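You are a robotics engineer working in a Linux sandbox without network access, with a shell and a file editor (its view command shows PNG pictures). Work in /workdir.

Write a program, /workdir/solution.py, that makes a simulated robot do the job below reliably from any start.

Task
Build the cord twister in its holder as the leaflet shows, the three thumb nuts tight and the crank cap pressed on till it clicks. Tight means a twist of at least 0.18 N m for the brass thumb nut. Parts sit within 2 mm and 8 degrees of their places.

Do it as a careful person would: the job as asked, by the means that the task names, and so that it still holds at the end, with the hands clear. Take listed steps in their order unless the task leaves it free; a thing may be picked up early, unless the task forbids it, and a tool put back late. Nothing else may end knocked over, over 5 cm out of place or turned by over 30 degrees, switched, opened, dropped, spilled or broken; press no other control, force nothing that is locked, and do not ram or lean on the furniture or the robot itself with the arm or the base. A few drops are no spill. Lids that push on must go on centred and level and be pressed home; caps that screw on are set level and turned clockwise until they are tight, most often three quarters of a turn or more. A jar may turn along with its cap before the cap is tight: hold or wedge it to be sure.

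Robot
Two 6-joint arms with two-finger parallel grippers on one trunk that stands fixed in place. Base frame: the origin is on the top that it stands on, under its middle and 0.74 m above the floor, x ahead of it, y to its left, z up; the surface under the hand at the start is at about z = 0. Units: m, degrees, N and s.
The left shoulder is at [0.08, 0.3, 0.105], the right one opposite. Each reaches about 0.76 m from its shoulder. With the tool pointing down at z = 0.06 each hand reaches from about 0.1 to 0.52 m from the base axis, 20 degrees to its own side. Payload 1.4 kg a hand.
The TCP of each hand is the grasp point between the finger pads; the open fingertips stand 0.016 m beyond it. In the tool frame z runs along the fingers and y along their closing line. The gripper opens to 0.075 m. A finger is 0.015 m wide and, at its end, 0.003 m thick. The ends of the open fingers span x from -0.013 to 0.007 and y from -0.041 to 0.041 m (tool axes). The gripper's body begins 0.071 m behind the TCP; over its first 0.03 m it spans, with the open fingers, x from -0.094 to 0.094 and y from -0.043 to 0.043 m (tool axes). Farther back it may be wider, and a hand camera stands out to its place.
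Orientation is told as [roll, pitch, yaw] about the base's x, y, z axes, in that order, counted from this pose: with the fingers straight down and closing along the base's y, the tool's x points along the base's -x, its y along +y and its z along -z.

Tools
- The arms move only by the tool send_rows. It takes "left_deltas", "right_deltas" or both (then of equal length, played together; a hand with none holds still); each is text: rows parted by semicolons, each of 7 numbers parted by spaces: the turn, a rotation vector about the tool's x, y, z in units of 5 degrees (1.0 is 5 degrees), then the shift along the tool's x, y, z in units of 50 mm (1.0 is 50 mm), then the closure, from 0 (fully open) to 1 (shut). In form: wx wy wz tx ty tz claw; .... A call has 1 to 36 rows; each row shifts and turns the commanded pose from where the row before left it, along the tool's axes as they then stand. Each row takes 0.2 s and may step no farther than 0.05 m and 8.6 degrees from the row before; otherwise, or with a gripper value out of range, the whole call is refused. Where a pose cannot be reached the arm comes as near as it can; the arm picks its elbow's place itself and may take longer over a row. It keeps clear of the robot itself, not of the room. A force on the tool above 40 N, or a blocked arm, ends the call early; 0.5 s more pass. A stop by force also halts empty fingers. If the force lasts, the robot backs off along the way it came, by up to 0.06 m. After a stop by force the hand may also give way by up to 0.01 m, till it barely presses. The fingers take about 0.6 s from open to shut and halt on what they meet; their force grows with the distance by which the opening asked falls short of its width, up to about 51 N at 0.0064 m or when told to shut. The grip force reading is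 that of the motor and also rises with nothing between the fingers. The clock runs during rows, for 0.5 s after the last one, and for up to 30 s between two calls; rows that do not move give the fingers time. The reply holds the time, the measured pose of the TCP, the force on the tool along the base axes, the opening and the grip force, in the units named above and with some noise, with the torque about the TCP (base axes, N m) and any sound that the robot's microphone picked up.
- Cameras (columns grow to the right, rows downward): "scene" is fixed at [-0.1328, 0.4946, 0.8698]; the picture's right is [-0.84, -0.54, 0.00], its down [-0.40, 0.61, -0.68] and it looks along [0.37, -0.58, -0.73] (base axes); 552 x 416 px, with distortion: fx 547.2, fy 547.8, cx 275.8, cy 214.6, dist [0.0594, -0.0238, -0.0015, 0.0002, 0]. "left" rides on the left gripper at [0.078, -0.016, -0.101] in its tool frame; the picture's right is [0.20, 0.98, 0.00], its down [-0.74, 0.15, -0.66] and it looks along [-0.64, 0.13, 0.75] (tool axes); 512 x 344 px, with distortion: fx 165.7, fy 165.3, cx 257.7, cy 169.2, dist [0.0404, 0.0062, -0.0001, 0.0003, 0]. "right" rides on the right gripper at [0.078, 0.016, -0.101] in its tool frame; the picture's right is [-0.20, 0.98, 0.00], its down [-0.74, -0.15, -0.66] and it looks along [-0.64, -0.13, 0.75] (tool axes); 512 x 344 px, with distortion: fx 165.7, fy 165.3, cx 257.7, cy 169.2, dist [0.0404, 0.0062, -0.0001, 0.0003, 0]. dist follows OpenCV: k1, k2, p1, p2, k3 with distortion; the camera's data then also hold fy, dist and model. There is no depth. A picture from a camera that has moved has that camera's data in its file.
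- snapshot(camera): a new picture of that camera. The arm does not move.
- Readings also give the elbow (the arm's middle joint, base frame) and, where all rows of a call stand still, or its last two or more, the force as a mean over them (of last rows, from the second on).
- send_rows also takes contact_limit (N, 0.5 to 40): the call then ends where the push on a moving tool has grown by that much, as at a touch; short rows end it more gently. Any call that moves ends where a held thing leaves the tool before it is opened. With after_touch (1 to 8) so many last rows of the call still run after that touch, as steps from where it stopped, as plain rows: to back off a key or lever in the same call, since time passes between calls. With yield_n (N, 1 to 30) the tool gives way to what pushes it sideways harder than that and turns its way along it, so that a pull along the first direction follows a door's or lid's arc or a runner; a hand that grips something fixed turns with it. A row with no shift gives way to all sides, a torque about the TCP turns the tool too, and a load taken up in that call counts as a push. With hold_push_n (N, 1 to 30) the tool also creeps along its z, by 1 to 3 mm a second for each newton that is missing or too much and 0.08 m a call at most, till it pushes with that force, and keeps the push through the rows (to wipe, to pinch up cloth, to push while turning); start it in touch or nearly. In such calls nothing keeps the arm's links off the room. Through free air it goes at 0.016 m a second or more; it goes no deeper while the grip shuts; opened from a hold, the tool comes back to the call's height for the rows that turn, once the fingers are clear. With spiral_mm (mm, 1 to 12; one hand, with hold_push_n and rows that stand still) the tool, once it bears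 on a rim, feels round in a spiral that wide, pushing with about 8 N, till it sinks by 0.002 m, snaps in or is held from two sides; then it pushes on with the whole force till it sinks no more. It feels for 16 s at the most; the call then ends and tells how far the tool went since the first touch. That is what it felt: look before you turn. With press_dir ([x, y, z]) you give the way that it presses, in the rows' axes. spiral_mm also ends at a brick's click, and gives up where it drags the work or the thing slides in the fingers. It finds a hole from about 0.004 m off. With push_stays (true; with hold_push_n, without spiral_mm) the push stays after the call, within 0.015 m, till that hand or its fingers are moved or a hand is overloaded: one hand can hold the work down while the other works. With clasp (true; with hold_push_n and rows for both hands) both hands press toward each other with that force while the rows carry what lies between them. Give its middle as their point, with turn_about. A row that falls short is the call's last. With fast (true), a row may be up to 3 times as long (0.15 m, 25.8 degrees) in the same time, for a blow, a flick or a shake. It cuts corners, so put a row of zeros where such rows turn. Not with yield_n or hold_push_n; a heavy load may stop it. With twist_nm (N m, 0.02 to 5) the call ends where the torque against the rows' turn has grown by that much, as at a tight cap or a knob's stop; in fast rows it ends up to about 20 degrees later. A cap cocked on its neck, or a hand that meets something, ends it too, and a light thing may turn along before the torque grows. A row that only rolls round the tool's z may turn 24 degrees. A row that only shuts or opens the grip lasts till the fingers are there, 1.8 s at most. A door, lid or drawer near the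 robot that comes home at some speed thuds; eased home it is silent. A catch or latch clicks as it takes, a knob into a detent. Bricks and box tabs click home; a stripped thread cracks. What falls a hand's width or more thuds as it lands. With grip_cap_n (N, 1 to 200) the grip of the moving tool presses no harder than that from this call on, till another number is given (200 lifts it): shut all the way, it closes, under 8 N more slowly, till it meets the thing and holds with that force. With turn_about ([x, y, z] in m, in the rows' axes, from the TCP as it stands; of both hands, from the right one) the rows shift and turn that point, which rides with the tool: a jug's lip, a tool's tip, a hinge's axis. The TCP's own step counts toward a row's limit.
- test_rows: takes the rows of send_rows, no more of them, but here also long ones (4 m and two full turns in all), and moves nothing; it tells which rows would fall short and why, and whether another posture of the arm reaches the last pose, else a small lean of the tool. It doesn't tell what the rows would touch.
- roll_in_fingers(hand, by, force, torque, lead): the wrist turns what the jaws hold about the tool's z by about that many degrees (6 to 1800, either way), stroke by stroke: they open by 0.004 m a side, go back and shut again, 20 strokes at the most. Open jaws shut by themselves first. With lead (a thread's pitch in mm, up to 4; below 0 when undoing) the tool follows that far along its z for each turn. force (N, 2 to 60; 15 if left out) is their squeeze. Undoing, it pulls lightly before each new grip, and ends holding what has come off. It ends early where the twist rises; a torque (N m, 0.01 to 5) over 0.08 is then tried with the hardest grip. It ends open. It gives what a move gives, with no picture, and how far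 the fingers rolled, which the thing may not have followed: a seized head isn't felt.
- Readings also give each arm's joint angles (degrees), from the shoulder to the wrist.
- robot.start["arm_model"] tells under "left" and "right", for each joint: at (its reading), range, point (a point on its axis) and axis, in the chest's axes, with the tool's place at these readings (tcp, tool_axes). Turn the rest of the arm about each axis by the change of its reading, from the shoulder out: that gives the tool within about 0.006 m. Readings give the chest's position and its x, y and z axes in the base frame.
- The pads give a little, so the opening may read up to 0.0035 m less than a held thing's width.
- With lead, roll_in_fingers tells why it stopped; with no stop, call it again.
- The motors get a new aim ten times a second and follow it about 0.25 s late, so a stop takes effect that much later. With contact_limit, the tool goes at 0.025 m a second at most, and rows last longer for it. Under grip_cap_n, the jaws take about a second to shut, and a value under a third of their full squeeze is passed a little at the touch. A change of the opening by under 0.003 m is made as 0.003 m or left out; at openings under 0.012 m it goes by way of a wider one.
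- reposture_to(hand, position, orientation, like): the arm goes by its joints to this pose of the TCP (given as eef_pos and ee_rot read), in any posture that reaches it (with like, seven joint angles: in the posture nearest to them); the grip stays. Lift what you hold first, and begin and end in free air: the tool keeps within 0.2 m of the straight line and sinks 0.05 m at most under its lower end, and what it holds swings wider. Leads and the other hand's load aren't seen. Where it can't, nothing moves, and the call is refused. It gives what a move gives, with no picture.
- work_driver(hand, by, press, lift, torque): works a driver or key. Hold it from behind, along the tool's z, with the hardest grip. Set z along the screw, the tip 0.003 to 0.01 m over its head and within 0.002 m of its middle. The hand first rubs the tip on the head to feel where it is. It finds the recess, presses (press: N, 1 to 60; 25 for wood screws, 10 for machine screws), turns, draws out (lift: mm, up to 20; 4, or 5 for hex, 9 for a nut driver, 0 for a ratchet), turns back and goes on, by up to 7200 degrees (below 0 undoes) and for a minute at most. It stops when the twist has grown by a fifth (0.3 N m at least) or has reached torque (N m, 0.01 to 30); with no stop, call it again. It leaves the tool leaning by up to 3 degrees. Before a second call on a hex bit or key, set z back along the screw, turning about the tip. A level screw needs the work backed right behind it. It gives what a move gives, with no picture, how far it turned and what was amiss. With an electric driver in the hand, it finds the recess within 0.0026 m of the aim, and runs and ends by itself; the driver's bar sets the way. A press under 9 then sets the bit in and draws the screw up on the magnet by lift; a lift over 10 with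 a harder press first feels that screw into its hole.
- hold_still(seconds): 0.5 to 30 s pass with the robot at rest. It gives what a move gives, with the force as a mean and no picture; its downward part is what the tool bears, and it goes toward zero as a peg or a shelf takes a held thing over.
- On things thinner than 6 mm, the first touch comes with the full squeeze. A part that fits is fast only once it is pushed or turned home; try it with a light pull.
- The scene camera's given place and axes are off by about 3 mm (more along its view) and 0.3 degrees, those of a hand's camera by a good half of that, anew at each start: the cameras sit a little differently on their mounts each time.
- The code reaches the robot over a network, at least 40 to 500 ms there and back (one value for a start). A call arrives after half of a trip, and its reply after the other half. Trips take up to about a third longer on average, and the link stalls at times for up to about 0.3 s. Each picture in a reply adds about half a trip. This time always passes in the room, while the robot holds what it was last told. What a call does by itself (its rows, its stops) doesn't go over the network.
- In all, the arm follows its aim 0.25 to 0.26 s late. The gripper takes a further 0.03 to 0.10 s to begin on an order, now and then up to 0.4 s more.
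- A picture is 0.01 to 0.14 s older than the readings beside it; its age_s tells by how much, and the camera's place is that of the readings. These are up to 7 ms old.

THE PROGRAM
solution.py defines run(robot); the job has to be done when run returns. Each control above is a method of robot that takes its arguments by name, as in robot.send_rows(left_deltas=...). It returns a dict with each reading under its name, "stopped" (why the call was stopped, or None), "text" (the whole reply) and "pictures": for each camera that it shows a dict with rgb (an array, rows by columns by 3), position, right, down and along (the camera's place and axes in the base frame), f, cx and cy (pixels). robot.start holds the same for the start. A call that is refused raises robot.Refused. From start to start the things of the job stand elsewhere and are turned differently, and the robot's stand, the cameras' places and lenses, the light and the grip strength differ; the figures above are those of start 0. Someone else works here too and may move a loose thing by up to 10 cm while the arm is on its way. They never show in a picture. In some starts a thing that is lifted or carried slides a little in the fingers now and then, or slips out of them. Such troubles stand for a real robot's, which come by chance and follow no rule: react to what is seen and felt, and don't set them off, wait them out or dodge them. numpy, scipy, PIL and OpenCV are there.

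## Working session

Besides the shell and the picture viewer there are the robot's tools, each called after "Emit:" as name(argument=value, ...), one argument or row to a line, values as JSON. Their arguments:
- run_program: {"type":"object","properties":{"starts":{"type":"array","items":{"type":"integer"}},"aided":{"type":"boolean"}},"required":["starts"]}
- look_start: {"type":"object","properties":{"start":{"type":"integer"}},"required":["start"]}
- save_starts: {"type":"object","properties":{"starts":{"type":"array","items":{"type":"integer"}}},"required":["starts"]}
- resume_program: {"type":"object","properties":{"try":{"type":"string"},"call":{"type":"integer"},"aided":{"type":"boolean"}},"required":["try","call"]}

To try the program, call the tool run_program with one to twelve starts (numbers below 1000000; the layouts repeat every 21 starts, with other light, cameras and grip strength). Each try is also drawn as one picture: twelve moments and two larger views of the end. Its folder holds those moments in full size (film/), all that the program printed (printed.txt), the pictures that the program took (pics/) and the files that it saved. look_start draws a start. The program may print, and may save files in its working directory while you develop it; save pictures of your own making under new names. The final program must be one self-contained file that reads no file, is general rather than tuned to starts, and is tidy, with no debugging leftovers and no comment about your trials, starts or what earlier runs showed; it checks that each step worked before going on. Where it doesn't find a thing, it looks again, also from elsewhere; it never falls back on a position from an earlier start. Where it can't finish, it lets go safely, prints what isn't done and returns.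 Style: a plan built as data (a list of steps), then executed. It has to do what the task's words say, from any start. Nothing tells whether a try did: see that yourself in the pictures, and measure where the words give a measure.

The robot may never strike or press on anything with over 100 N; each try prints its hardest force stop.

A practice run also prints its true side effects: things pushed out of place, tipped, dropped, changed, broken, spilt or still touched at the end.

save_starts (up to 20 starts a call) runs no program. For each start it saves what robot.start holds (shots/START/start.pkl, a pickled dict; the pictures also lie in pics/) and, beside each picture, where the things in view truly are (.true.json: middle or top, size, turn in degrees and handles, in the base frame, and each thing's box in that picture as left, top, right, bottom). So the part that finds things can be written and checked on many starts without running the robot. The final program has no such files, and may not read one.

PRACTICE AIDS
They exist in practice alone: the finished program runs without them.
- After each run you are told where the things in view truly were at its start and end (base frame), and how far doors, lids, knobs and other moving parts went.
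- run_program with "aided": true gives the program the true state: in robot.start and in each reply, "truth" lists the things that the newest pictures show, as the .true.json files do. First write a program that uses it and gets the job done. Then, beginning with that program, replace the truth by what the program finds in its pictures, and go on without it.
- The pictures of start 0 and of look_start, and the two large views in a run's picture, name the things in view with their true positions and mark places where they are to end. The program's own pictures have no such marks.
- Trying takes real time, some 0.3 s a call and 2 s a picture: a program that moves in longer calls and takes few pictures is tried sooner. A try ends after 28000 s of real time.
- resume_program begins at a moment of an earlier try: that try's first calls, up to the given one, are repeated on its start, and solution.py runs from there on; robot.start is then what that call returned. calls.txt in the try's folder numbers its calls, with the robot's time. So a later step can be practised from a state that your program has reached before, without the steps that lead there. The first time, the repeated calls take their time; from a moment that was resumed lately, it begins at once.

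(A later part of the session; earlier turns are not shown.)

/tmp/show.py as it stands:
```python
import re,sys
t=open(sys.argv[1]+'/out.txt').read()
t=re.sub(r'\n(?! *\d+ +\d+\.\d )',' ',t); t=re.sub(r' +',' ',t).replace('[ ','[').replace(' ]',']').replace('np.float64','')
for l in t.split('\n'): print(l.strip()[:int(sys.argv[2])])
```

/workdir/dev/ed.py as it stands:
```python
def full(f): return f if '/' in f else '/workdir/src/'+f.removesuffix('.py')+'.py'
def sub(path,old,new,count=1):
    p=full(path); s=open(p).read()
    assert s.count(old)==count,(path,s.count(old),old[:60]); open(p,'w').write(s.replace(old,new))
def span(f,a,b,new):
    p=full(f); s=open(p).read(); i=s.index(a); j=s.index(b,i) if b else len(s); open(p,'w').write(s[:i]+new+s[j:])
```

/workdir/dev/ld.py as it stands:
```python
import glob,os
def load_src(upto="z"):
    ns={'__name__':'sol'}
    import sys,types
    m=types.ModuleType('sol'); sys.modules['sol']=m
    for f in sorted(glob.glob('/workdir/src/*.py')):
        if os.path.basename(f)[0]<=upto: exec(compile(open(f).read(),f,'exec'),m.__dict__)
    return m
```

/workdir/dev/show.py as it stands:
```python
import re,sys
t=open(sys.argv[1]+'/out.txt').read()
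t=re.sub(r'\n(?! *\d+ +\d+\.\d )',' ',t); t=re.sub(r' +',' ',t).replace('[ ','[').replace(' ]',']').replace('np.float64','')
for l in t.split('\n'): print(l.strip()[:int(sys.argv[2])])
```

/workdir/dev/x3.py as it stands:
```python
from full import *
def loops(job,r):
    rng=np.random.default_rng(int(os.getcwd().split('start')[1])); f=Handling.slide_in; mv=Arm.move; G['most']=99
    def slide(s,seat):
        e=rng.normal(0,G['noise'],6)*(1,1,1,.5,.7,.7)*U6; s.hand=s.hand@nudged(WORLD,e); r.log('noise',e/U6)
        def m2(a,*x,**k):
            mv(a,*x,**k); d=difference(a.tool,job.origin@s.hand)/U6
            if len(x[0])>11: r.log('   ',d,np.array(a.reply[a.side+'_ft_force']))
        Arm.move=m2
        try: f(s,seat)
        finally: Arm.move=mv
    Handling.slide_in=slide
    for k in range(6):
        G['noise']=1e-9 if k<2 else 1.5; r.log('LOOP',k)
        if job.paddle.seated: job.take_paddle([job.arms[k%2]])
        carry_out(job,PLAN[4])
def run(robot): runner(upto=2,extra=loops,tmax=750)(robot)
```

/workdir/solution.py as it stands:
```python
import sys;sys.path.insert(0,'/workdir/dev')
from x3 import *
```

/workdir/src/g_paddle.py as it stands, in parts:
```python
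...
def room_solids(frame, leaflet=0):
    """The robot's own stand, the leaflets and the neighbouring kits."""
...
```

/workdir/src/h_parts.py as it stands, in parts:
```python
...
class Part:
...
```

Emit:
run_program(
  starts=[58,60,62,32,61,25,27,33],
)

```text
start 58: the program ran to its end; ended at 751 s after 286 calls; force stops 0; side effects: none; picture: runs/044_start58/film.png
truly, at the start (base frame, m): brass bush middle [0.182, 0.169, 0.008], turned 14.0 degrees; pinion spindle middle [0.137, 0.118, 0.014], turned 174.0 degrees; spacer middle [0.505, -0.128, 0.014], turned -36.0 degrees; brass bush middle [0.148, -0.158, 0.008], turned -179.0 degrees; pinion spindle middle [0.421, 0.125, 0.018], turned -12.0 degrees; spacer middle [0.121, -0.195, 0.014], turned 169.0 degrees; brass bush middle [0.463, -0.074, 0.008], turned -53.0 degrees; pinion spindle middle [0.31, 0.113, 0.018], turned 65.0 degrees; spacer middle [0.194, -0.337, 0.014], turned 153.0 degrees; drive gear middle [0.206, 0.075, 0.04], turned -103.0 degrees; gear cover middle [0.443, -0.35, 0.018], turned -90.0 degrees; twister crank middle [0.369, -0.467, 0.02], turned -14.0 degrees; brass thumb nut middle [0.497, -0.17, 0.007], turned 23.0 degrees; brass thumb nut middle [0.196, -0.078, 0.007], turned -106.0 degrees; brass thumb nut middle [0.165, -0.118, 0.007], turned 18.0 degrees; die bridge middle [0.368, 0.282, 0.022], turned 0.0 degrees
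truly, at the end (base frame, m): brass bush middle [0.182, 0.169, 0.008], turned 14.0 degrees; pinion spindle middle [0.137, 0.118, 0.014], turned 174.0 degrees; spacer middle [0.505, -0.128, 0.014], turned -36.0 degrees; brass bush middle [0.148, -0.158, 0.008], turned -179.0 degrees; pinion spindle middle [0.421, 0.125, 0.018], turned -12.0 degrees; spacer middle [0.121, -0.195, 0.014], turned 169.0 degrees; brass bush middle [0.463, -0.074, 0.008], turned -53.0 degrees; pinion spindle middle [0.31, 0.113, 0.018], turned 65.0 degrees; spacer middle [0.194, -0.337, 0.014], turned 153.0 degrees; gear cover middle [0.443, -0.35, 0.018], turned -90.0 degrees; twister crank middle [0.369, -0.467, 0.02], turned -14.0 degrees; brass thumb nut middle [0.497, -0.17, 0.007], turned 23.0 degrees; brass thumb nut middle [0.196, -0.078, 0.007], turned -106.0 degrees; brass thumb nut middle [0.165, -0.118, 0.007], turned 18.0 degrees; twister paddle middle [0.317, -0.155, 0.078], turned -89.0 degrees; spindle board middle [0.36, 0.04, 0.022], turned -90.0 degrees
truly, parts that move: flat box lid flap turns from 90 (shut) to 0 (open) degrees: 0 at the start, 0 to 0 on the way, 0 at the end; flat box left lid wing turns from 90 (shut) to 0 (open) degrees: 0 at the start, 0 to 0 on the way, 0 at the end
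ok

start 60: the program ran to its end; ended at 751 s after 282 calls; force stops 0; side effects: none; picture: runs/044_start60/film.png
truly, at the start (base frame, m): brass bush middle [0.163, 0.114, 0.008], turned -5.0 degrees; pinion spindle middle [0.47, 0.27, 0.01], turned -85.0 degrees; brass bush middle [0.173, -0.106, 0.008], turned -103.0 degrees; pinion spindle middle [0.319, 0.061, 0.012], turned 28.0 degrees; spacer middle [0.197, -0.357, 0.014], turned 132.0 degrees; brass bush middle [0.142, -0.211, 0.008], turned 31.0 degrees; pinion spindle middle [0.14, -0.04, 0.01], turned 106.0 degrees; spacer middle [0.237, -0.261, 0.022], turned 91.0 degrees; drive gear middle [0.522, 0.243, 0.04], turned 51.0 degrees; gear cover middle [0.443, -0.25, 0.018], turned -90.0 degrees; twister crank middle [0.149, -0.288, 0.02], turned -90.0 degrees; brass thumb nut middle [0.494, -0.08, 0.007], turned 82.0 degrees; brass thumb nut middle [0.232, -0.16, 0.009], turned -44.0 degrees; crank cap middle [0.394, -0.35, 0.007], turned 25.0 degrees; braiding die middle [0.424, 0.326, 0.02], turned -90.0 degrees; black thumb nut middle [0.338, 0.326, 0.015], turned -90.0 degrees
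truly, at the end (base frame, m): brass bush middle [0.163, 0.114, 0.008], turned -5.0 degrees; pinion spindle middle [0.47, 0.27, 0.01], turned -85.0 degrees; brass bush middle [0.173, -0.106, 0.008], turned -103.0 degrees; pinion spindle middle [0.319, 0.061, 0.012], turned 28.0 degrees; spacer middle [0.197, -0.357, 0.014], turned 132.0 degrees; brass bush middle [0.142, -0.211, 0.008], turned 31.0 degrees; pinion spindle middle [0.14, -0.04, 0.01], turned 106.0 degrees; spacer middle [0.237, -0.261, 0.022], turned 91.0 degrees; drive gear middle [0.522, 0.243, 0.04], turned 51.0 degrees; gear cover middle [0.443, -0.25, 0.018], turned -90.0 degrees; twister crank middle [0.149, -0.288, 0.02], turned -90.0 degrees; brass thumb nut middle [0.494, -0.08, 0.007], turned 82.0 degrees; brass thumb nut middle [0.232, -0.16, 0.009], turned -44.0 degrees; crank cap middle [0.394, -0.35, 0.007], turned 25.0 degrees; twister paddle middle [0.332, -0.051, 0.083], turned -87.0 degrees; spindle board middle [0.36, 0.14, 0.022], turned -90.0 degrees
truly, parts that move: flat box lid flap turns from 90 (shut) to 0 (open) degrees: 0 at the start, 0 to 0 on the way, 0 at the end; flat box lid turns from 90 (shut) to 0 (open) degrees: 0 at the start, 0 to 0 on the way, 0 at the end; flat box left lid wing turns from 90 (shut) to 0 (open) degrees: 0 at the start, 0 to 0 on the way, 0 at the end; flat box left back ear turns from 90 (shut) to 0 (open) degrees: 0 at the start, 0 to 0 on the way, 0 at the end; flat box right back ear turns from 90 (shut) to 0 (open) degrees: 0 at the start, 0 to 0 on the way, 0 at the end; flat box right lid wing turns from 90 (shut) to 0 (open) degrees: 0 at the start, 0 to 0 on the way, 0 at the end
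ok

start 62: the program ran to its end; ended at 718 s after 281 calls; force stops 0; side effects: none; picture: runs/044_start62/film.png
truly, at the start (base frame, m): brass bush middle [0.075, 0.112, 0.008], turned -98.0 degrees; pinion spindle middle [0.333, 0.103, 0.035], turned -51.0 degrees; brass bush middle [0.501, -0.076, 0.008], turned 129.0 degrees; pinion spindle middle [0.184, 0.165, 0.014], turned 174.0 degrees; spacer middle [0.146, -0.078, 0.014], turned 68.0 degrees; pinion spindle middle [0.487, 0.079, 0.018], turned -91.0 degrees; spacer middle [0.323, -0.362, 0.014], turned -11.0 degrees; drive gear middle [0.442, 0.212, 0.044], turned -60.0 degrees; gear cover middle [0.426, -0.227, 0.018], turned -91.0 degrees; twister crank middle [0.141, -0.004, 0.02], turned 128.0 degrees; brass thumb nut middle [0.329, 0.014, 0.017], turned -170.0 degrees; brass thumb nut middle [0.246, -0.151, 0.015], turned 76.0 degrees; brass thumb nut middle [0.273, -0.244, 0.015], turned -61.0 degrees; braiding die middle [0.424, 0.326, 0.02], turned -90.0 degrees; black thumb nut middle [0.338, 0.326, 0.015], turned -90.0 degrees; bridge board middle [0.368, 0.355, 0.009], turned -90.0 degrees
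truly, at the end (base frame, m): brass bush middle [0.075, 0.112, 0.008], turned -98.0 degrees; pinion spindle middle [0.184, 0.165, 0.014], turned 174.0 degrees; spacer middle [0.146, -0.078, 0.014], turned 68.0 degrees; brass bush middle [0.29, 0.254, 0.008], turned 62.0 degrees; pinion spindle middle [0.487, 0.079, 0.018], turned -91.0 degrees; spacer middle [0.323, -0.362, 0.014], turned -11.0 degrees; drive gear middle [0.442, 0.212, 0.044], turned -60.0 degrees; gear cover middle [0.426, -0.227, 0.018], turned -91.0 degrees; twister crank middle [0.141, -0.004, 0.02], turned 128.0 degrees; brass thumb nut middle [0.329, 0.014, 0.017], turned -170.0 degrees; brass thumb nut middle [0.246, -0.151, 0.015], turned 76.0 degrees; brass thumb nut middle [0.273, -0.244, 0.015], turned -61.0 degrees; twister paddle middle [0.317, -0.055, 0.078], turned -90.0 degrees; cover board middle [0.354, -0.225, 0.01], turned -91.0 degrees; flat box lid flap middle [0.29, -0.464, 0.002], turned to 0.0 degrees (shut 90.0, open 0.0); spindle board middle [0.358, 0.137, 0.022], turned -90.0 degrees
truly, parts that move: flat box lid flap turns from 90 (shut) to 0 (open) degrees: 0 at the start, 0 to 0 on the way, 0 at the end; flat box left lid wing turns from 90 (shut) to 0 (open) degrees: 0 at the start, 0 to 0 on the way, 0 at the end; flat box lid turns from 90 (shut) to 0 (open) degrees: 0 at the start, 0 to 0 on the way, 0 at the end; flat box left back ear turns from 90 (shut) to 0 (open) degrees: 0 at the start, 0 to 0 on the way, 0 at the end; flat box right lid wing turns from 90 (shut) to 0 (open) degrees: 0 at the start, 0 to 0 on the way, 0 at the end; flat box right back ear turns from 90 (shut) to 0 (open) degrees: 0 at the start, 0 to 0 on the way, 0 at the end
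ok

start 32: the program ran to its end; ended at 754 s after 277 calls; force stops 0; side effects: tw paddle is still touched; picture: runs/044_start32/film.png
truly, at the start (base frame, m): brass bush middle [0.187, 0.089, 0.008], turned -117.0 degrees; pinion spindle middle [0.129, 0.168, 0.014], turned -124.0 degrees; spacer middle [0.312, -0.054, 0.024], turned 52.0 degrees; brass bush middle [0.177, -0.217, 0.008], turned 89.0 degrees; pinion spindle middle [0.511, 0.098, 0.012], turned -48.0 degrees; spacer middle [0.158, 0.043, 0.014], turned -34.0 degrees; brass bush middle [0.21, 0.003, 0.008], turned 90.0 degrees; pinion spindle middle [0.497, -0.1, 0.01], turned -70.0 degrees; spacer middle [0.232, -0.135, 0.024], turned 69.0 degrees; drive gear middle [0.559, 0.238, 0.04], turned 88.0 degrees; gear cover middle [0.443, -0.25, 0.018], turned -90.0 degrees; twister crank middle [0.337, -0.219, 0.028], turned 93.0 degrees; brass thumb nut middle [0.331, -0.009, 0.017], turned 89.0 degrees; brass thumb nut middle [0.128, -0.088, 0.007], turned 28.0 degrees; brass thumb nut middle [0.158, -0.288, 0.007], turned -62.0 degrees; crank cap middle [0.302, -0.368, 0.007], turned -116.0 degrees
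truly, at the end (base frame, m): brass bush middle [0.187, 0.089, 0.008], turned -117.0 degrees; pinion spindle middle [0.129, 0.168, 0.014], turned -124.0 degrees; spacer middle [0.312, -0.054, 0.024], turned 52.0 degrees; brass bush middle [0.177, -0.217, 0.008], turned 89.0 degrees; pinion spindle middle [0.511, 0.098, 0.012], turned -48.0 degrees; spacer middle [0.158, 0.043, 0.014], turned -34.0 degrees; brass bush middle [0.21, 0.003, 0.008], turned 90.0 degrees; spacer middle [0.232, -0.135, 0.024], turned 69.0 degrees; drive gear middle [0.559, 0.238, 0.04], turned 88.0 degrees; gear cover middle [0.443, -0.25, 0.018], turned -90.0 degrees; twister crank middle [0.337, -0.219, 0.028], turned 93.0 degrees; brass thumb nut middle [0.331, -0.009, 0.017], turned 89.0 degrees; brass thumb nut middle [0.128, -0.088, 0.007], turned 28.0 degrees; brass thumb nut middle [0.158, -0.288, 0.007], turned -62.0 degrees; crank cap middle [0.302, -0.368, 0.007], turned -116.0 degrees; twister paddle middle [0.318, -0.055, 0.078], turned -90.0 degrees
truly, parts that move: flat box lid turns from 90 (shut) to 0 (open) degrees: 0 at the start, 0 to 0 on the way, 0 at the end; flat box left lid wing turns from 90 (shut) to 0 (open) degrees: 0 at the start, 0 to 0 on the way, 0 at the end; flat box lid flap turns from 90 (shut) to 0 (open) degrees: 0 at the start, 0 to 0 on the way, 0 at the end
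ok

start 61: the program ran to its end; ended at 705 s after 268 calls; force stops 0; side effects: none; picture: runs/044_start61/film.png
truly, at the start (base frame, m): brass bush middle [0.152, 0.048, 0.008], turned -47.0 degrees; pinion spindle middle [0.165, -0.098, 0.014], turned -107.0 degrees; spacer middle [0.233, -0.329, 0.022], turned 9.0 degrees; brass bush middle [0.104, -0.046, 0.008], turned 153.0 degrees; pinion spindle middle [0.173, 0.181, 0.01], turned -65.0 degrees; brass bush middle [0.537, 0.136, 0.008], turned 117.0 degrees; pinion spindle middle [0.436, 0.102, 0.018], turned 65.0 degrees; spacer middle [0.49, -0.216, 0.014], turned 124.0 degrees; drive gear middle [0.452, -0.005, 0.044], turned -94.0 degrees; gear cover middle [0.443, -0.35, 0.018], turned -90.0 degrees; twister crank middle [0.109, -0.159, 0.02], turned 161.0 degrees; brass thumb nut middle [0.483, -0.141, 0.007], turned 42.0 degrees; brass thumb nut middle [0.191, -0.2, 0.007], turned 1.0 degrees; die bridge middle [0.368, 0.282, 0.022], turned 0.0 degrees; bridge board middle [0.368, 0.255, 0.009], turned -90.0 degrees; braiding die middle [0.424, 0.226, 0.02], turned -90.0 degrees
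truly, at the end (base frame, m): brass bush middle [0.152, 0.048, 0.008], turned -47.0 degrees; pinion spindle middle [0.165, -0.098, 0.014], turned -107.0 degrees; spacer middle [0.233, -0.329, 0.022], turned 9.0 degrees; brass bush middle [0.104, -0.046, 0.008], turned 153.0 degrees; pinion spindle middle [0.173, 0.181, 0.01], turned -65.0 degrees; spacer middle [0.573, -0.428, 0.014], turned -155.0 degrees; brass bush middle [0.537, 0.136, 0.008], turned 117.0 degrees; pinion spindle middle [0.436, 0.102, 0.018], turned 65.0 degrees; spacer middle [0.49, -0.216, 0.014], turned 124.0 degrees; drive gear middle [0.452, -0.005, 0.044], turned -94.0 degrees; gear cover middle [0.443, -0.35, 0.018], turned -90.0 degrees; twister crank middle [0.109, -0.159, 0.02], turned 161.0 degrees; brass thumb nut middle [0.483, -0.141, 0.007], turned 42.0 degrees; brass thumb nut middle [0.191, -0.2, 0.007], turned 1.0 degrees; twister paddle middle [0.317, -0.154, 0.078], turned -90.0 degrees; spindle board middle [0.361, 0.04, 0.022], turned -90.0 degrees
truly, parts that move: flat box lid flap turns from 90 (shut) to 0 (open) degrees: 0 at the start, 0 to 0 on the way, 0 at the end; flat box left lid wing turns from 90 (shut) to 0 (open) degrees: 0 at the start, 0 to 0 on the way, 0 at the end; flat box lid turns from 90 (shut) to 0 (open) degrees: 0 at the start, 0 to 0 on the way, 0 at the end; flat box right lid wing turns from 90 (shut) to 0 (open) degrees: 0 at the start, 0 to 0 on the way, 0 at the end
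ok

start 25: the program ran to its end; ended at 753 s after 282 calls; force stops 0; side effects: none; picture: runs/044_start25/film.png
truly, at the start (base frame, m): brass bush middle [0.318, 0.118, 0.012], turned -167.0 degrees; pinion spindle middle [0.114, 0.06, 0.014], turned 167.0 degrees; spacer middle [0.19, -0.116, 0.014], turned 150.0 degrees; brass bush middle [0.421, 0.042, 0.012], turned 100.0 degrees; pinion spindle middle [0.185, 0.144, 0.01], turned -58.0 degrees; spacer middle [0.131, -0.368, 0.014], turned -34.0 degrees; brass bush middle [0.405, 0.174, 0.008], turned -23.0 degrees; spacer middle [0.33, -0.449, 0.007], turned 180.0 degrees; drive gear middle [0.47, -0.033, 0.044], turned 150.0 degrees; gear cover middle [0.443, -0.35, 0.018], turned -90.0 degrees; twister crank middle [0.198, -0.205, 0.026], turned -161.0 degrees; brass thumb nut middle [0.151, -0.427, 0.007], turned 59.0 degrees; brass thumb nut middle [0.448, -0.104, 0.009], turned 105.0 degrees; crank cap middle [0.492, -0.122, 0.007], turned -48.0 degrees; die bridge middle [0.368, 0.282, 0.022], turned 0.0 degrees; braiding die middle [0.424, 0.226, 0.02], turned -90.0 degrees
truly, at the end (base frame, m): brass bush middle [0.318, 0.118, 0.012], turned -167.0 degrees; pinion spindle middle [0.114, 0.06, 0.014], turned 167.0 degrees; spacer middle [0.19, -0.116, 0.014], turned 150.0 degrees; brass bush middle [0.421, 0.042, 0.012], turned 100.0 degrees; spacer middle [0.131, -0.368, 0.014], turned -34.0 degrees; pinion spindle middle [0.12, -0.089, 0.01], turned 94.0 degrees; spacer middle [0.33, -0.449, 0.007], turned 180.0 degrees; drive gear middle [0.47, -0.033, 0.044], turned 150.0 degrees; gear cover middle [0.443, -0.35, 0.018], turned -90.0 degrees; twister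 crank middle [0.198, -0.205, 0.026], turned -161.0 degrees; brass thumb nut middle [0.151, -0.427, 0.007], turned 59.0 degrees; brass thumb nut middle [0.448, -0.104, 0.009], turned 105.0 degrees; crank cap middle [0.492, -0.122, 0.007], turned -48.0 degrees; twister paddle middle [0.318, -0.155, 0.078], turned -90.0 degrees; cover board middle [0.371, -0.35, 0.01], turned -90.0 degrees; spindle board middle [0.361, 0.04, 0.022], turned -90.0 degrees
truly, parts that move: flat box lid flap turns from 90 (shut) to 0 (open) degrees: 0 at the start, 0 to 0 on the way, 0 at the end; flat box lid turns from 90 (shut) to 0 (open) degrees: 0 at the start, 0 to 0 on the way, 0 at the end; flat box left lid wing turns from 90 (shut) to 0 (open) degrees: 0 at the start, 0 to 0 on the way, 0 at the end; flat box right lid wing turns from 90 (shut) to 0 (open) degrees: 0 at the start, 0 to 0 on the way, 0 at the end
ok

start 27: the program ran to its end; ended at 630 s after 274 calls; force stops 0; side effects: none; picture: runs/044_start27/film.png
truly, at the start (base frame, m): brass bush middle [0.139, 0.1, 0.008], turned 160.0 degrees; pinion spindle middle [0.153, 0.192, 0.014], turned 23.0 degrees; spacer middle [0.181, -0.041, 0.014], turned -111.0 degrees; brass bush middle [0.286, 0.038, 0.009], turned -123.0 degrees; pinion spindle middle [0.455, 0.07, 0.018], turned 97.0 degrees; brass bush middle [0.34, 0.04, 0.008], turned 19.0 degrees; pinion spindle middle [0.491, -0.099, 0.01], turned -28.0 degrees; spacer middle [0.115, -0.111, 0.014], turned -114.0 degrees; drive gear middle [0.316, 0.113, 0.038], turned 173.0 degrees; gear cover middle [0.443, -0.25, 0.018], turned -90.0 degrees; twister crank middle [0.286, -0.388, 0.02], turned 81.0 degrees; brass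 thumb nut middle [0.481, -0.02, 0.007], turned 18.0 degrees; brass thumb nut middle [0.151, 0.005, 0.007], turned 48.0 degrees; brass thumb nut middle [0.172, -0.146, 0.007], turned 15.0 degrees; crank cap middle [0.333, -0.015, 0.017], turned -112.0 degrees; braiding die middle [0.424, 0.326, 0.02], turned -90.0 degrees
truly, at the end (base frame, m): brass bush middle [0.139, 0.1, 0.008], turned 160.0 degrees; pinion spindle middle [0.153, 0.192, 0.014], turned 23.0 degrees; spacer middle [0.181, -0.041, 0.014], turned -111.0 degrees; brass bush middle [0.286, 0.038, 0.009], turned -123.0 degrees; pinion spindle middle [0.455, 0.07, 0.018], turned 97.0 degrees; brass bush middle [0.34, 0.04, 0.008], turned 19.0 degrees; pinion spindle middle [0.491, -0.099, 0.01], turned -28.0 degrees; spacer middle [0.115, -0.111, 0.014], turned -114.0 degrees; drive gear middle [0.316, 0.113, 0.038], turned 173.0 degrees; gear cover middle [0.443, -0.25, 0.018], turned -90.0 degrees; twister crank middle [0.286, -0.388, 0.02], turned 81.0 degrees; brass thumb nut middle [0.481, -0.02, 0.007], turned 18.0 degrees; brass thumb nut middle [0.151, 0.005, 0.007], turned 48.0 degrees; brass thumb nut middle [0.172, -0.146, 0.007], turned 15.0 degrees; crank cap middle [0.333, -0.015, 0.017], turned -112.0 degrees; twister paddle middle [0.318, -0.055, 0.078], turned -90.0 degrees
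truly, parts that move: flat box lid flap turns from 90 (shut) to 0 (open) degrees: 0 at the start, 0 to 0 on the way, 0 at the end; flat box left lid wing turns from 90 (shut) to 0 (open) degrees: 0 at the start, 0 to 0 on the way, 0 at the end
ok

start 33: the program ran to its end; ended at 604 s after 261 calls; force stops 0; side effects: none; picture: runs/044_start33/film.png
truly, at the start (base frame, m): brass bush middle [0.113, -0.102, 0.008], turned -123.0 degrees; pinion spindle middle [0.405, 0.152, 0.018], turned -6.0 degrees; spacer middle [0.499, -0.139, 0.014], turned 150.0 degrees; brass bush middle [0.124, 0.073, 0.008], turned -142.0 degrees; pinion spindle middle [0.184, 0.106, 0.014], turned -102.0 degrees; spacer middle [0.214, -0.219, 0.007], turned -102.0 degrees; brass bush middle [0.315, -0.008, 0.008], turned 42.0 degrees; pinion spindle middle [0.401, 0.022, 0.018], turned 145.0 degrees; spacer middle [0.155, -0.127, 0.014], turned -93.0 degrees; drive gear middle [0.468, 0.137, 0.044], turned -175.0 degrees; gear cover middle [0.443, -0.3, 0.018], turned -90.0 degrees; twister crank middle [0.393, -0.43, 0.02], turned 30.0 degrees; brass thumb nut middle [0.358, -0.145, 0.017], turned 62.0 degrees; brass thumb nut middle [0.268, -0.337, 0.015], turned -137.0 degrees; brass thumb nut middle [0.182, -0.35, 0.007], turned -80.0 degrees; crank cap middle [0.469, -0.021, 0.007], turned 35.0 degrees
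truly, at the end (base frame, m): brass bush middle [0.113, -0.102, 0.008], turned -123.0 degrees; pinion spindle middle [0.405, 0.152, 0.018], turned -6.0 degrees; spacer middle [0.499, -0.139, 0.014], turned 150.0 degrees; brass bush middle [0.124, 0.073, 0.008], turned -142.0 degrees; pinion spindle middle [0.184, 0.106, 0.014], turned -102.0 degrees; spacer middle [0.214, -0.219, 0.007], turned -102.0 degrees; brass bush middle [0.315, -0.008, 0.008], turned 42.0 degrees; pinion spindle middle [0.401, 0.022, 0.018], turned 145.0 degrees; spacer middle [0.155, -0.127, 0.014], turned -93.0 degrees; drive gear middle [0.468, 0.137, 0.044], turned -175.0 degrees; gear cover middle [0.443, -0.3, 0.018], turned -90.0 degrees; twister crank middle [0.393, -0.43, 0.02], turned 30.0 degrees; brass thumb nut middle [0.268, -0.337, 0.015], turned -137.0 degrees; brass thumb nut middle [0.182, -0.35, 0.007], turned -80.0 degrees; crank cap middle [0.469, -0.021, 0.007], turned 35.0 degrees; twister paddle middle [0.317, -0.105, 0.078], turned -90.0 degrees
truly, parts that move: flat box lid flap turns from 90 (shut) to 0 (open) degrees: 0 at the start, 0 to 0 on the way, 0 at the end; flat box left lid wing turns from 90 (shut) to 0 (open) degrees: 0 at the start, 0 to 0 on the way, 0 at the end
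ok
```

```bash
cd /workdir; for s in 58 60 62 32 61 25 27 33; do echo -n "$s: "; python dev/show.py runs/044_start$s 150 | awk '/LOOP/{printf " | "} /grasp/{n=0} /noise/{n=-1} /^[0-9]+ [0-9.]+ \[/{n++} /PADDLE (True|False)/{if(n>0)printf "%s%d ",substr($4,1,1),n/3; n=0} /TROUBLE/{if(/sink/)printf "STUCK "; else if(!/does not sit/)printf "{%s} ",$0}'; echo; done; python dev/show.py runs/044_start60 130 | sed -n '/LOOP 0/,$p' | grep -v -e measure -e grasp | head -50
```

```text
58:  | T1  | T1  | T1  | F1 T1  | T2  | 
60:  | T1  | T1  | STUCK T2  | STUCK T1  | F2 
62:  | T1  | T1  | T1  | T2  | T1  | T1 
32:  | T1  | T1  | T3  | T1  | T1  | 
61:  | T1  | T1  | T3  | T1  | T1  | T1 
25:  | T1  | F1 T1  | T1  | F1 T1  | 
27:  | T1  | T1  | T1  | T1  | T1  | T1 
33:  | T1  | T1  | T1  | T1  | T1  | T1 
88 227.0 LOOP 0
100 248.3 noise [-0. -0. 0. -0. -0. 0.]
104 257.9 [-4.7 0.1 10.6 -0.2 6. 0.3] [-0.2 -0.5 1.2]
105 263.4 [4.9 -0.5 9.8 -0.7 5.6 -0.2] [-3.3 -2.2 -0.7]
106 271.3 [5. -0.4 -1.2 -0.9 -0.2 -0.7] [2.6 4.1 5.3]
107 274.8 [1.6 0.6 -1. -0.5 0.2 0.] [-1.6 -2. -1.2]
116 292.0 PADDLE True [0.4 0. 0. 0. 0. 0.1] [] 3s
116 292.0 LOOP 1
130 316.2 noise [0. 0. -0. 0. 0. 0.]
134 325.8 [-3.9 -2.8 12.6 0.2 6.3 0.2] [1.6 -2. 1.1]
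135 331.2 [2.8 0.5 12.5 1.2 5.9 0.1] [-3.5 -0.8 1.1]
136 339.1 [2.8 -1.5 -0.9 0.2 0.5 0.4] [-5.7 7.4 -1.9]
137 342.6 [-0.2 -2.2 -0.8 -0.4 1.1 0.2] [-0.5 3.3 0.3]
147 364.1 PADDLE True [-0. 0.1 0. 0. 0. -0.2] [] 4s
147 364.1 LOOP 2
159 383.2 noise [1.2 0.5 2.7 0.5 -0.5 0.9]
163 392.9 [-6.2 0.3 15.5 0.5 6.1 0.4] [-1.5 -2.3 3.]
164 398.4 [2.7 -0.2 13.1 -0.2 5.8 -0.3] [-3. -1.3 1.7]
165 406.3 [3.5 0.6 4.3 -0.3 -0.2 -1.2] [1.2 2.8 6.4]
166 409.7 [2.6 0.3 4.4 0. 0.3 -0.4] [1.5 3.5 5.1]
167 415.2 [5.2 -0.1 13.7 -0.4 5. -0.4] [-5.8 -2. 1.7]
168 423.1 [5.1 0.1 3. -0.4 -0.6 -1.] [-0.2 3.1 6.6]
169 426.5 [3.1 1.2 3.1 -0. -0.1 -0.5] [0.5 0.9 3.9]
170 432.0 [6.9 -0.4 13.4 -0.6 4.6 -0.3] [-6. -0.8 2.3]
171 439.8 [6.5 0. 3. -0.6 -1. -1.1] [-5.4 -0.6 2.6]
172 443.3 [3.9 0.5 3.1 -0.2 -0. -0.3] [0.1 1.3 4.]
172 443.3 TROUBLE paddle in its holder: the paddle did not sink into its holder
176 448.1 noise [1.4 -2.7 0.5 -0. 0. -1.2]
180 457.6 [-6.5 0.1 12.5 0. 6.3 0.3] [-0.8 -0.7 0.6]
181 463.1 [6.5 0.1 11.5 -0.2 5.1 0.1] [-2.3 -0.4 0.3]
182 471.0 [6.4 1.9 2.7 0.1 -0.3 -1.4] [0. 3.4 1.9]
183 474.4 [4. 2.8 2.3 0.5 -0.2 -0.7] [1.3 1.9 4.1]
184 479.9 [7.8 0.4 13.3 -0.3 4.7 -0.] [-5.1 -1.9 0.8]
185 487.9 [6.7 2. 2.4 0.1 -0.5 -1.5] [-1.7 3.2 5.8]
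186 491.5 [4.6 2.4 2.1 0.4 -0.2 -0.8] [0.1 1.3 2.6]
195 509.5 PADDLE True [0.1 0.2 0. 0. 0. 0.5] [] 4s
195 509.5 LOOP 3
208 534.8 noise [-1.9 2. 2.1 1.2 -0.8 -1.]
212 544.4 [-4.2 -0.9 10.7 0.6 5.8 0.1] [0.9 -2. 3.3]
213 549.9 [8.9 -0.4 10.4 0.3 5.3 1.1] [0.5 -2.3 2.2]
214 557.8 [8.4 -8. 8. -2.8 -0.7 -0.1] [-1.5 2.6 4.]
215 561.2 [5.4 -10.7 8.1 -3. -0.3 0.3] [0. 1.6 3.6]
216 566.7 [21.1 -12.5 12.3 -2.5 1.8 0.6] [0.2 -4.8 2.7]
217 574.6 [20.3 -5.9 2.5 -0.7 -3.7 -3.5] [-2.9 7.9 -1.1]
218 578.0 [12.8 -6.1 2.6 -0.8 -2.2 -2.9] [2. 2.6 0.2]
219 583.5 [19.9 -10.4 11.7 -1.9 2.7 0.6] [0.1 -5.7 2.4]
220 591.5 [26.9 -5.9 2.7 -0.7 -4.7 -4.] [-3.6 8.2 -1.3]
221 594.9 [15.4 -6.4 3.1 -1.2 -2.9 -3.5] [2.2 3.8 0.]
221 594.9 TROUBLE paddle in its holder: the paddle did not sink into its holder
224 597.2 noise [-0.4 0.8 1.4 0.4 0.4 -0.]
```

```bash
cd /workdir; export OMP_NUM_THREADS=1 OPENBLAS_NUM_THREADS=1; (python dev/fake.py 47,32,25,27,38,43,33,42,44,45,49 1 0 > tmp/f1.txt 2>&1 &  python dev/fake.py 50,51,52,13,14,36,37,39,40,41 1 0 > tmp/f2.txt 2>&1; wait); cut -c1-170 tmp/f1.txt tmp/f2.txt
```

```text
Still running in the background as job /tmp/bash_jobs.1000/a4b6dc3c0395 (pid 11597).
```

```bash
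cd /workdir; cut -c1-170 tmp/f1.txt tmp/f2.txt
```

```text
 119   209 SHOVE bush[-266   67    9] t0 s0.80 None 3s
 119   209 TROUBLE bush 3: a brass bush cannot be reached where it lies
 119   209 SHOVE bush[-266   67    9] t0 s0.80 None 2s
 119   209 TROUBLE bush 3: a brass bush cannot be reached where it lies
 119   209 SHOVE bush[-266   67    9] t0 s0.80 None 2s
 119   209 TROUBLE bush 3: a brass bush cannot be reached where it lies
 119   209 SHOVE bush[-266   67    9] t0 s0.80 None 3s
 119   209 TROUBLE bush 3: a brass bush cannot be reached where it lies
 119   209 SHOVE bush[-266   67    9] t0 s0.80 None 4s
 119   209 TROUBLE bush 3: a brass bush cannot be reached where it lies
 119   209 SHOVE bush[-266   67    9] t0 s0.80 None 4s
 119   209 TROUBLE bush 3: a brass bush cannot be reached where it lies
 119   209 SHOVE bush[-266   67    9] t0 s0.80 None 3s
 119   209 TROUBLE bush 3: a brass bush cannot be reached where it lies
 119   209 SHOVE bush[-266   67    9] t0 s0.80 None 3s
 119   209 TROUBLE bush 3: a brass bush cannot be reached where it lies
 119   209 FAILED bush 3 it went wrong too often
== 47 1 False 16 t213 cpu120 LIFTl ca0r sp2r bu1 bu3 buX buX buX buX buX buX buX buX
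== 32 1 True 16 t1076 cpu71 LIFTl sp-1r nu-0r bu1 bu1 bu2 pi-0r pi2 pi1 pi-0r pi1 dr0 sp0 sp-0 sp-0 co1 nu-0 nu-0 nu-0 l120 r210 r210 cr2 ca0
== 25 1 True 16 t1065 cpu62 LIFTr nu0r nu1r bu2 bu4 bu-1r bu1 pi-0r pi-0r pi2 pi0 pi1 dr0 sp-0 sp-0 sp3 co-0 nu-0 nu-0 nu1 r150 r210 r240 cr6 ca0
== 27 1 True 16 t1066 cpu96 LIFTr sp-1r ca-0r bu2r bu1 bu1 bu2 pi-0r pi2 pi-0r pi0 pi0 dr0 sp0 sp-0 sp0 co1 nu-0 nu-0 nu-0 r120 r210 r210 cr0 ca1
== 38 1 True 16 t1105 cpu91 LIFTr nu-0r pi2r ca5r bu1 bu4 bu1 pi2r pi1 pi2 pi1 dr0 sp0 sp0 sp0 co1 nu0 nu-0 nu3 r90 r150 r210 cr0r cr1 ca1
== 43 1 True 16 t1068 cpu85 LIFTl nu1r bu4 bu3 bu2 pi-0r pi2 pi1 pi2 dr0 sp0 sp3r sp2 sp0 co2 nu-0 nu4r nu2 nu-0 r120 r180 r210 cr7 ca0
 183   287 SHOVE pinion[ 55 241  18] t90 s0.80 ('left', array([ 8.8, 49.2,  0. ])) 2s
== 33 1 True 16 t1067 cpu55 LIFTr nu1r bu1 bu1 bu3 piX pi4 piX pi3r piX pi1 piX pi-1r pi1 dr0 sp-0 sp3 sp-0 co-0 nu-0 nu-0 nu-0 r150 r210 r210 cr1r cr0 ca0
== 42 1 True 16 t945 cpu47 bu-1r bu1 bu1 bu5 pi-0r pi2 pi0 pi1 dr1 sp-0 sp-0 sp-0 co-0 nu-0 nu-0 nu-0 r150 r210 r210 cr1r cr1 ca-0r ca4
== 44 1 True 16 t920 cpu24 bu2 bu1 bu2 pi-0r pi2 pi3 pi0r pi0 dr0 sp1 sp-0 sp-0 co1 nu-0 nu-0 nu1 r120 r210 r210 cr0 ca0
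== 45 1 True 16 t967 cpu41 bu1 bu2 bu1r bu1 pi-1r pi1 pi-1r pi1 pi2 dr0 sp0r sp3 sp-0 sp-0 co-0 nu-0 nu-0 nu0 r240 r210 r240 cr5r cr1 ca0
== 49 1 True 16 t949 cpu40 sp3r bu3 bu1 bu1 pi-0r pi2 pi4r pi1 pi2 dr0 sp0r sp3 sp3 sp0 co0 nu-0 nu-0 nu-0 r120 r210 r210 cr0 ca0
== 50 1 True 16 t1039 cpu41 LIFTr ca-0r bu4 bu1 bu3 pi4 pi-0r pi1 pi0 dr0 sp-0 sp0 sp-0 co0 nu-0 nu-0 nu2 r120 r210 r210 cr-0r cr0 ca0
== 51 1 True 16 t1041 cpu71 bu1 bu1 bu1 pi0r pi3 pi1 pi2r pi0 dr0 sp0 sp-0 sp-0 co1 nu-0 nu-0 nu0 l90 r150 r210 cr1 ca1r ca7r ca5
 372   486 SHOVE nut[-103 -124   12] t42 s0.80 ('right', array([-49.8,  -4.9,   0. ])) 5s
== 52 1 True 16 t967 cpu101 bu1 bu3 bu2 pi0r pi2 pi1r pi0 pi1 dr1 sp-0 sp-0 sp-0 co-0 nu5 nu0 nuX nu-0 r210 r210 r240 cr0 ca-0r ca6r ca4
== 13 1 True 16 t1126 cpu108 LIFTr sp2r sp3r nu6r bu3 bu1 bu1 pi-0r pi2 pi6r pi0 pi0r pi0 dr0 sp0 sp-0 sp0 co-0 nu-0 nu-0 nu0 r150 r210 r240 cr0 ca0
== 14 1 True 16 t920 cpu43 bu4 bu1 bu1 pi-0r pi2 pi-0r pi1 pi4 dr0 sp-0 sp0 sp-0 co1 nu-0 nu-0 nu-0 r120 r210 r210 cr0 ca1
 416   574 SHOVE nut[-230 -211    8] t0 s0.80 ('right', array([22.7, 44.5,  0. ])) 5s
== 36 1 True 16 t1007 cpu76 LIFTr nu4r bu1 bu1 bu2 pi-0r pi2 pi-0r pi1 pi2 dr0 sp0 sp-0 sp-0 co-0 nu-0 nuX nu-0 nuX nu-0 r180 r210 r210 cr0 ca0
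== 37 1 True 16 t1020 cpu64 LIFTl ca1r bu1 bu1 bu1 pi-0r pi2 pi4 pi0r pi1 dr0 sp-0 sp0 sp-0 co-0 nu-0 nu4r nu1 nu-0 r210 r210 r240 cr-0 ca-0
== 39 1 True 16 t1086 cpu63 LIFTr sp-1r nu-0r pi3r bu1 bu1 bu1 pi3 pi1 pi0 dr0 sp0 sp-0 sp-0 co1 nu-0 nu0 nu-0 r90 r180 r210 cr6r cr0 ca0
== 40 1 True 16 t1063 cpu43 LIFTl nu0r ca2r bu2 bu1 bu-0r bu2 pi-1r pi2 pi1 pi-0r pi1 dr0 sp-0 sp-0 sp1 co-0 nu-0 nu-0 nu-0 r180 r210 r210 cr0 ca0
== 41 1 True 16 t1069 cpu41 LIFTr nu-0r sp0r bu2 bu1 bu3 pi-1r pi2 pi-0r pi1 pi1 dr0 sp0 sp-0 sp-0 co0 nu-0 nu-0 nu-0 r120 r210 r210 cr0r cr0 ca0
```

```bash
cd /workdir; export OMP_NUM_THREADS=1 OPENBLAS_NUM_THREADS=1; sed -n 70,120p dev/fake.py | cut -c1-260; grep -n "def undump" -A14 dev/off2.py | cut -c1-220
```

```text
    sol.fit_edges=fe; sol.register=lambda *a:None; sol.tooth_phase=lambda *a:(0.,1.)
    sol.colour_overlap=lambda kind,F,*a:np.array([.9*bool(W['r'].near(kind,place(F[0],kind.heart),.004))])
    sol.appraised=lambda kind,F,*a:Part(kind,*fe(kind,F,0,0,0)[:2]); sol.find_paddle=lambda *a:(W['r'].true[0].frame.copy(),1)
    def ident(colour,p,views,solids):
        c=[t for t in W['r'].true if t.kind.lead.colour==colour and norm(t.heart-p)<.025]
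        if not c or not views: return Part([k for k in KINDS if k.lead.colour==colour][0],pose(position=p),0)
        t=min(c,key=lambda t:norm(t.heart-p)); return Part(t.kind,t.frame.copy(),.8)
    sol.identify=ident
    def search(b,views):
        r=W['r']
        for t in r.true[1:]:
            if t.kind in b.missing() and sum(angle_between(t.heart-v.eye,v.pose[:3,2])<.9 and norm(t.heart-v.eye)<.4 and in_sight(r.solids(t),v.eye,t.heart[None],.002)[0] for v in views)>1: b.admit(Part(t.kind,t.frame.copy(),.8))
    Bench.search=search
    def mv(m): return m and '%s %s c%.1f g%s o%d to %s t%d'%(desc(m.part),m.arm.side,m.cost,m.grip.width,m.opening/MM,loc(m.goal[:3,3]),tilt_of(m.goal)/DEG)
    def pl(s,o,x,t,*a):
        W['r'].log('PLAN',mv(o[0]) or 'NONE '+desc(s.part),'direct' if o[1] else 'relay','%.0fs'%t); W['r'].notes.append(sn(s.kind)[:2]+('%.0f'%o[0].cost+'r'*(not o[1]) if o[0] else 'X'))
    hook(Planner,'towards',pl)
    hook(Planner,'shove',lambda s,o,x,t:W['r'].log('SHOVE',desc(s.part),o and (o[0].side,o[2]/MM),'%.0fs'%t))
    hook(Handling,'hold_aside',lambda s,o,x,t:W['r'].notes.append('LIFT'+s.arm.side[0]))
    hook(Handling,'screw_down',lambda s,o,x,t,a:W['r'].notes.append('%s%d'%(s.arm.side[0],a/DEG+.5)))
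    sol.print=lambda *a:W['r'].log('TROUBLE',*a)
def dry(n,seed=0,drop=0,v=False):
    b=undump('/workdir/tmp/bench_%s.pkl'%n,views=False); b.__class__=Job; b.handling=b.lifted=None; b.pinion_phase=0; G['job']=b; r=W['r']=Fake(b,seed,drop,v); t0=time.process_time()
    for a in b.arms: a.robot=r; a.read=a.command
    b.parts=[b.paddle]+[Part(t.kind,t.frame.copy(),.8) for t in r.true[1:]]; ok=True
    for step in PLAN[2:]:
        r.log('STEP',step.name)
        try: carry_out(b,step)
        except Exception as e: ok=False; r.log('FAILED',step.name,e if isinstance(e,Unfinished) else traceback.format_exc()[-900:]); save(dict(job=types.SimpleNamespace(),true=r.true),'/workdir/tmp/fake_last.pkl'); b.give_up(); break
    print('==',n,seed,ok,len(r.true)-1,'t%d cpu%d'%(r.t,time.process_time()-t0),*r.notes,flush=True); return b,r
if __name__=='__main__':
    patch()
    for n in sys.argv[1].split(','): dry(n,int(sys.argv[2]),float(sys.argv[3]),len(sys.argv)>4)
33:def undump(path,robot=None,views=True):
34-    D=pickle.load(open(path,'rb'))
35-    class R: start=D['start']
36-    b=Bench(R); A={a.side:a for a in b.arms}; b.start=D['start']; K={k.name:k for k in KINDS+(PADDLE,)}
37-    for a,e,t in zip(b.arms,D['errors'],D['tint']): a.errors=e; a.tint=t; a.q=a.parked; a.command=a.told_pose(a.q)
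38-    b.origin,b.rack,b.room,b.supports,b.truth=(D[k] for k in('origin','rack','room','supports','truth')); b.views=[thaw(d,sol,A) for d in D['views']] if views else []
39-    b.parts=[Part(K[n],*r) for n,*r in D['parts']]; b.paddle=b.parts[0]; b.M=true_frame(b.origin); return b
40-def convert(run):
41-    D=pickle.load(open('/workdir/runs/'+run+'/data.pkl','rb'))
42-    class R: start=D['start']
43-    b=Bench(R); A={a.side:a for a in b.arms}; V=[thaw(d,sol,A) for d in D['views']]; b.start={k:v for k,v in D['start'].items() if k!='pictures'}
44-    for v in V: v.pose=v.arm.camera(v.q); v.arm_solids=np.zeros((0,16)); v.__dict__.pop('white',None)
45-    b.views=V[:24]; b.find_origin(); b.views=V
46-    for v in V[24:]: v.pose=v.arm.camera(v.q)
47-    b.anchor(Survey(b.arms,b.views),(2,1.5,1,.7,.6,.5,.4)); b.find_boards()
```

```bash
cd /workdir; export OMP_NUM_THREADS=1 OPENBLAS_NUM_THREADS=1; python - <<'E'
import sys;sys.path.insert(0,'dev')
from ed import *
sub('dev/off2.py',"    b.parts=[Part(K[n],*r) for n,*r in D['parts']];","    b.room[:6]=room_solids(b.origin)[:6]; b.parts=[Part(K[n],*r) for n,*r in D['parts']];")
E
python dev/fake.py 47 1 0 v | head -30 | cut -c1-150
```

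```text
   0     0 STEP lift the paddle off parts under it
  16    33 STEP clear the holder
  24    50 PLAN cap[33 -5 17] t0 s0.80 right c0.2 g16 o30 to [-167  -36    0] t0 relay 2s
  39    72 PLAN spacer[57 79 24] t0 s0.80 right c1.7 g14 o28 to [-206 -105    0] t0 relay 3s
  54    96 STEP paddle in its holder
  75   153 STEP find the other parts
  75   153 STEP bush 1
  75   153 PLAN bush[-212  169    9] t0 s0.80 right c1.3 g17 o31 to [36  0 51] t0 direct 1s
  97   177 STEP bush 2
  97   177 PLAN bush[147  22   9] t0 s0.80 right c3.0 g17 o31 to [-18  31  51] t0 direct 1s
 119   207 STEP bush 3
 119   207 PLAN bush[-266   67    9] t0 s0.80 right c1.1 g17 o31 to [-148 -245    0] t0 relay 7s
 135   233 PLAN bush[-148 -245    9] t0 s0.80 right c1.3 g17 o31 to [-18 -31  51] t0 direct 1s
 157   259 STEP pinion 1
 157   259 PLAN pinion[120 318  14] t90 s0.80 left c-0.2 g28 o42 to [-188  138    3] t73 relay 1s
 173   285 PLAN pinion[-227  152   16] t72 s0.80 left c1.4 g28 o42 to [36  0 32] t0 direct 0s
 199   326 STEP pinion 2
 199   326 PLAN pinion[ 70 159  18] t90 s0.80 right c0.1 g28 o42 to [-171   97    3] t73 relay 2s
 215   353 PLAN pinion[-192   61   16] t72 s0.80 right c0.4 g28 o42 to [-18  31  32] t0 direct 0s
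 239   381 STEP pinion 3
 239   381 PLAN pinion[-235    6   15] t73 s0.80 right c0.8 g28 o42 to [-18 -31  32] t0 direct 0s
 263   415 STEP drive gear
 269   430 PLAN drive[138 100  22] t0 s0.80 left c0.2 g10 o24 to [ 0  0 51] t0 direct 0s
 291   464 STEP spacer 1
 291   464 PLAN spacer[-195 -259   14] t0 s0.80 right c-0.1 g14 o28 to [26 45 59] t0 direct 0s
 317   506 STEP spacer 2
 317   506 PLAN spacer[-206 -105   14] t0 s0.80 right c-0.1 g14 o28 to [ 26 -45  59] t0 direct 0s
 342   539 STEP spacer 3
 342   539 PLAN spacer[ -50 -125   22] t0 s0.80 right c-0.1 g14 o28 to [-52   0  59] t0 direct 0s
 367   571 STEP coverTraceback (most recent call last):
  File "/workdir/dev/fake.py", line 97, in dry
    try: carry_out(b,step)
         ~~~~~~~~~^^^^^^^^
  File "/workdir/src/p_job.py", line 346, in carry_out
    return step.action(job, step.seat) if step.seat else step.action(job)
           ~~~~~~~~~~~^^^^^^^^^^^^^^^^
  File "/workdir/src/p_job.py", line 214, in fit
    move, direct = next((plan for plan in plans if plan[0]), (None, False))
                   ~~~~^^^^^^^^^^^^^^^^^^^^^^^^^^^^^^^^^^^^^^^^^^^^^^^^^^^^
  File "/workdir/src/p_job.py", line 214, in <genexpr>
    move, direct = next((plan for plan in plans if plan[0]), (None, False))
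                                          ^^^^^
  File "/workdir/src/p_job.py", line 213, in <genexpr>
    plans = (Planner(self, part).towards(seat) for part in parts)
             ~~~~~~~~~~~~~~~~~~~~~~~~~~~^^^^^^
  File "/workdir/dev/full.py", line 34, in g
    if after: after(s,o,x,time.process_time()-t,*a,**k)
              ~~~~~^^^^^^^^^^^^^^^^^^^^^^^^^^^^^^^^^^^^
  File "/workdir/dev/fake.py", line 85, in pl
    W['r'].log('PLAN',mv(o[0]) or 'NONE '+desc(s.part),'direct' if o[1] else 'relay','%.0fs'%t); W['r'].notes.append(sn(s.kind)[:2]+('%.0f'%o[0].cost+'r'*(not o[1]) if o[0] else 'X'))
    ~~~~~~~~~~^^^^^^^^^^^^^^^^^^^^^^^^^^^^^^^^^^^^^^^^^^^^^^^^^^^^^^^^^^^^^^^^^^^^^^^^^^^^^^^^^
  File "/workdir/dev/fake.py", line 12, in log
    if s.v or a[0] in('TROUBLE','HIT','DROP','FAILED','SHOVE'): print('%4d %5.0f'%(s.n,s.t),*a,flush=True)
                                                                ~~~~~^^^^^^^^^^^^^^^^^^^^^^^^^^^^^^^^^^^^^
BrokenPipeError: [Errno 32] Broken pipe

During handling of the above exception, another exception occurred:

Traceback (most recent call last):
  File "/workdir/dev/fake.py", line 102, in <module>
    for n in sys.argv[1].split(','): dry(n,int(sys.argv[2]),float(sys.argv[3]),len(sys.argv)>4)
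                                     ~~~^^^^^^^^^^^^^^^^^^^^^^^^^^^^^^^^^^^^^^^^^^^^^^^^^^^^^^^
  File "/workdir/dev/fake.py", line 98, in dry
    except Exception as e: ok=False; r.log('FAILED',step.name,e if isinstance(e,Unfinished) else traceback.format_exc()[-900:]); save(dict(job=types.SimpleNamespace(),true=r.true),'/workdir/tmp/fake_last.pkl'); b.give_up(); break
                                     ~~~~~^^^^^^^^^^^^^^^^^^^^^^^^^^^^^^^^^^^^^^^^^^^^^^^^^^^^^^^^^^^^^^^^^^^^^^^^^^^^^^^^^^^^^
  File "/workdir/dev/fake.py", line 12, in log
    if s.v or a[0] in('TROUBLE','HIT','DROP','FAILED','SHOVE'): print('%4d %5.0f'%(s.n,s.t),*a,flush=True)
                                                                ~~~~~^^^^^^^^^^^^^^^^^^^^^^^^^^^^^^^^^^^^^
BrokenPipeError: [Errno 32] Broken pipe
Exception ignored on flushing sys.stdout:
BrokenPipeError: [Errno 32] Broken pipe
```

```bash
cd /workdir; printf "import sys;sys.path.insert(0,'/workdir/dev')\nfrom full import *\nrun=runner(tmax=3000)\n" > solution.py; df -h /workdir | tail -1; du -sh runs
```

```text
/dev/vda        252G  5.0G   77G   7% /
3.0G	runs
```

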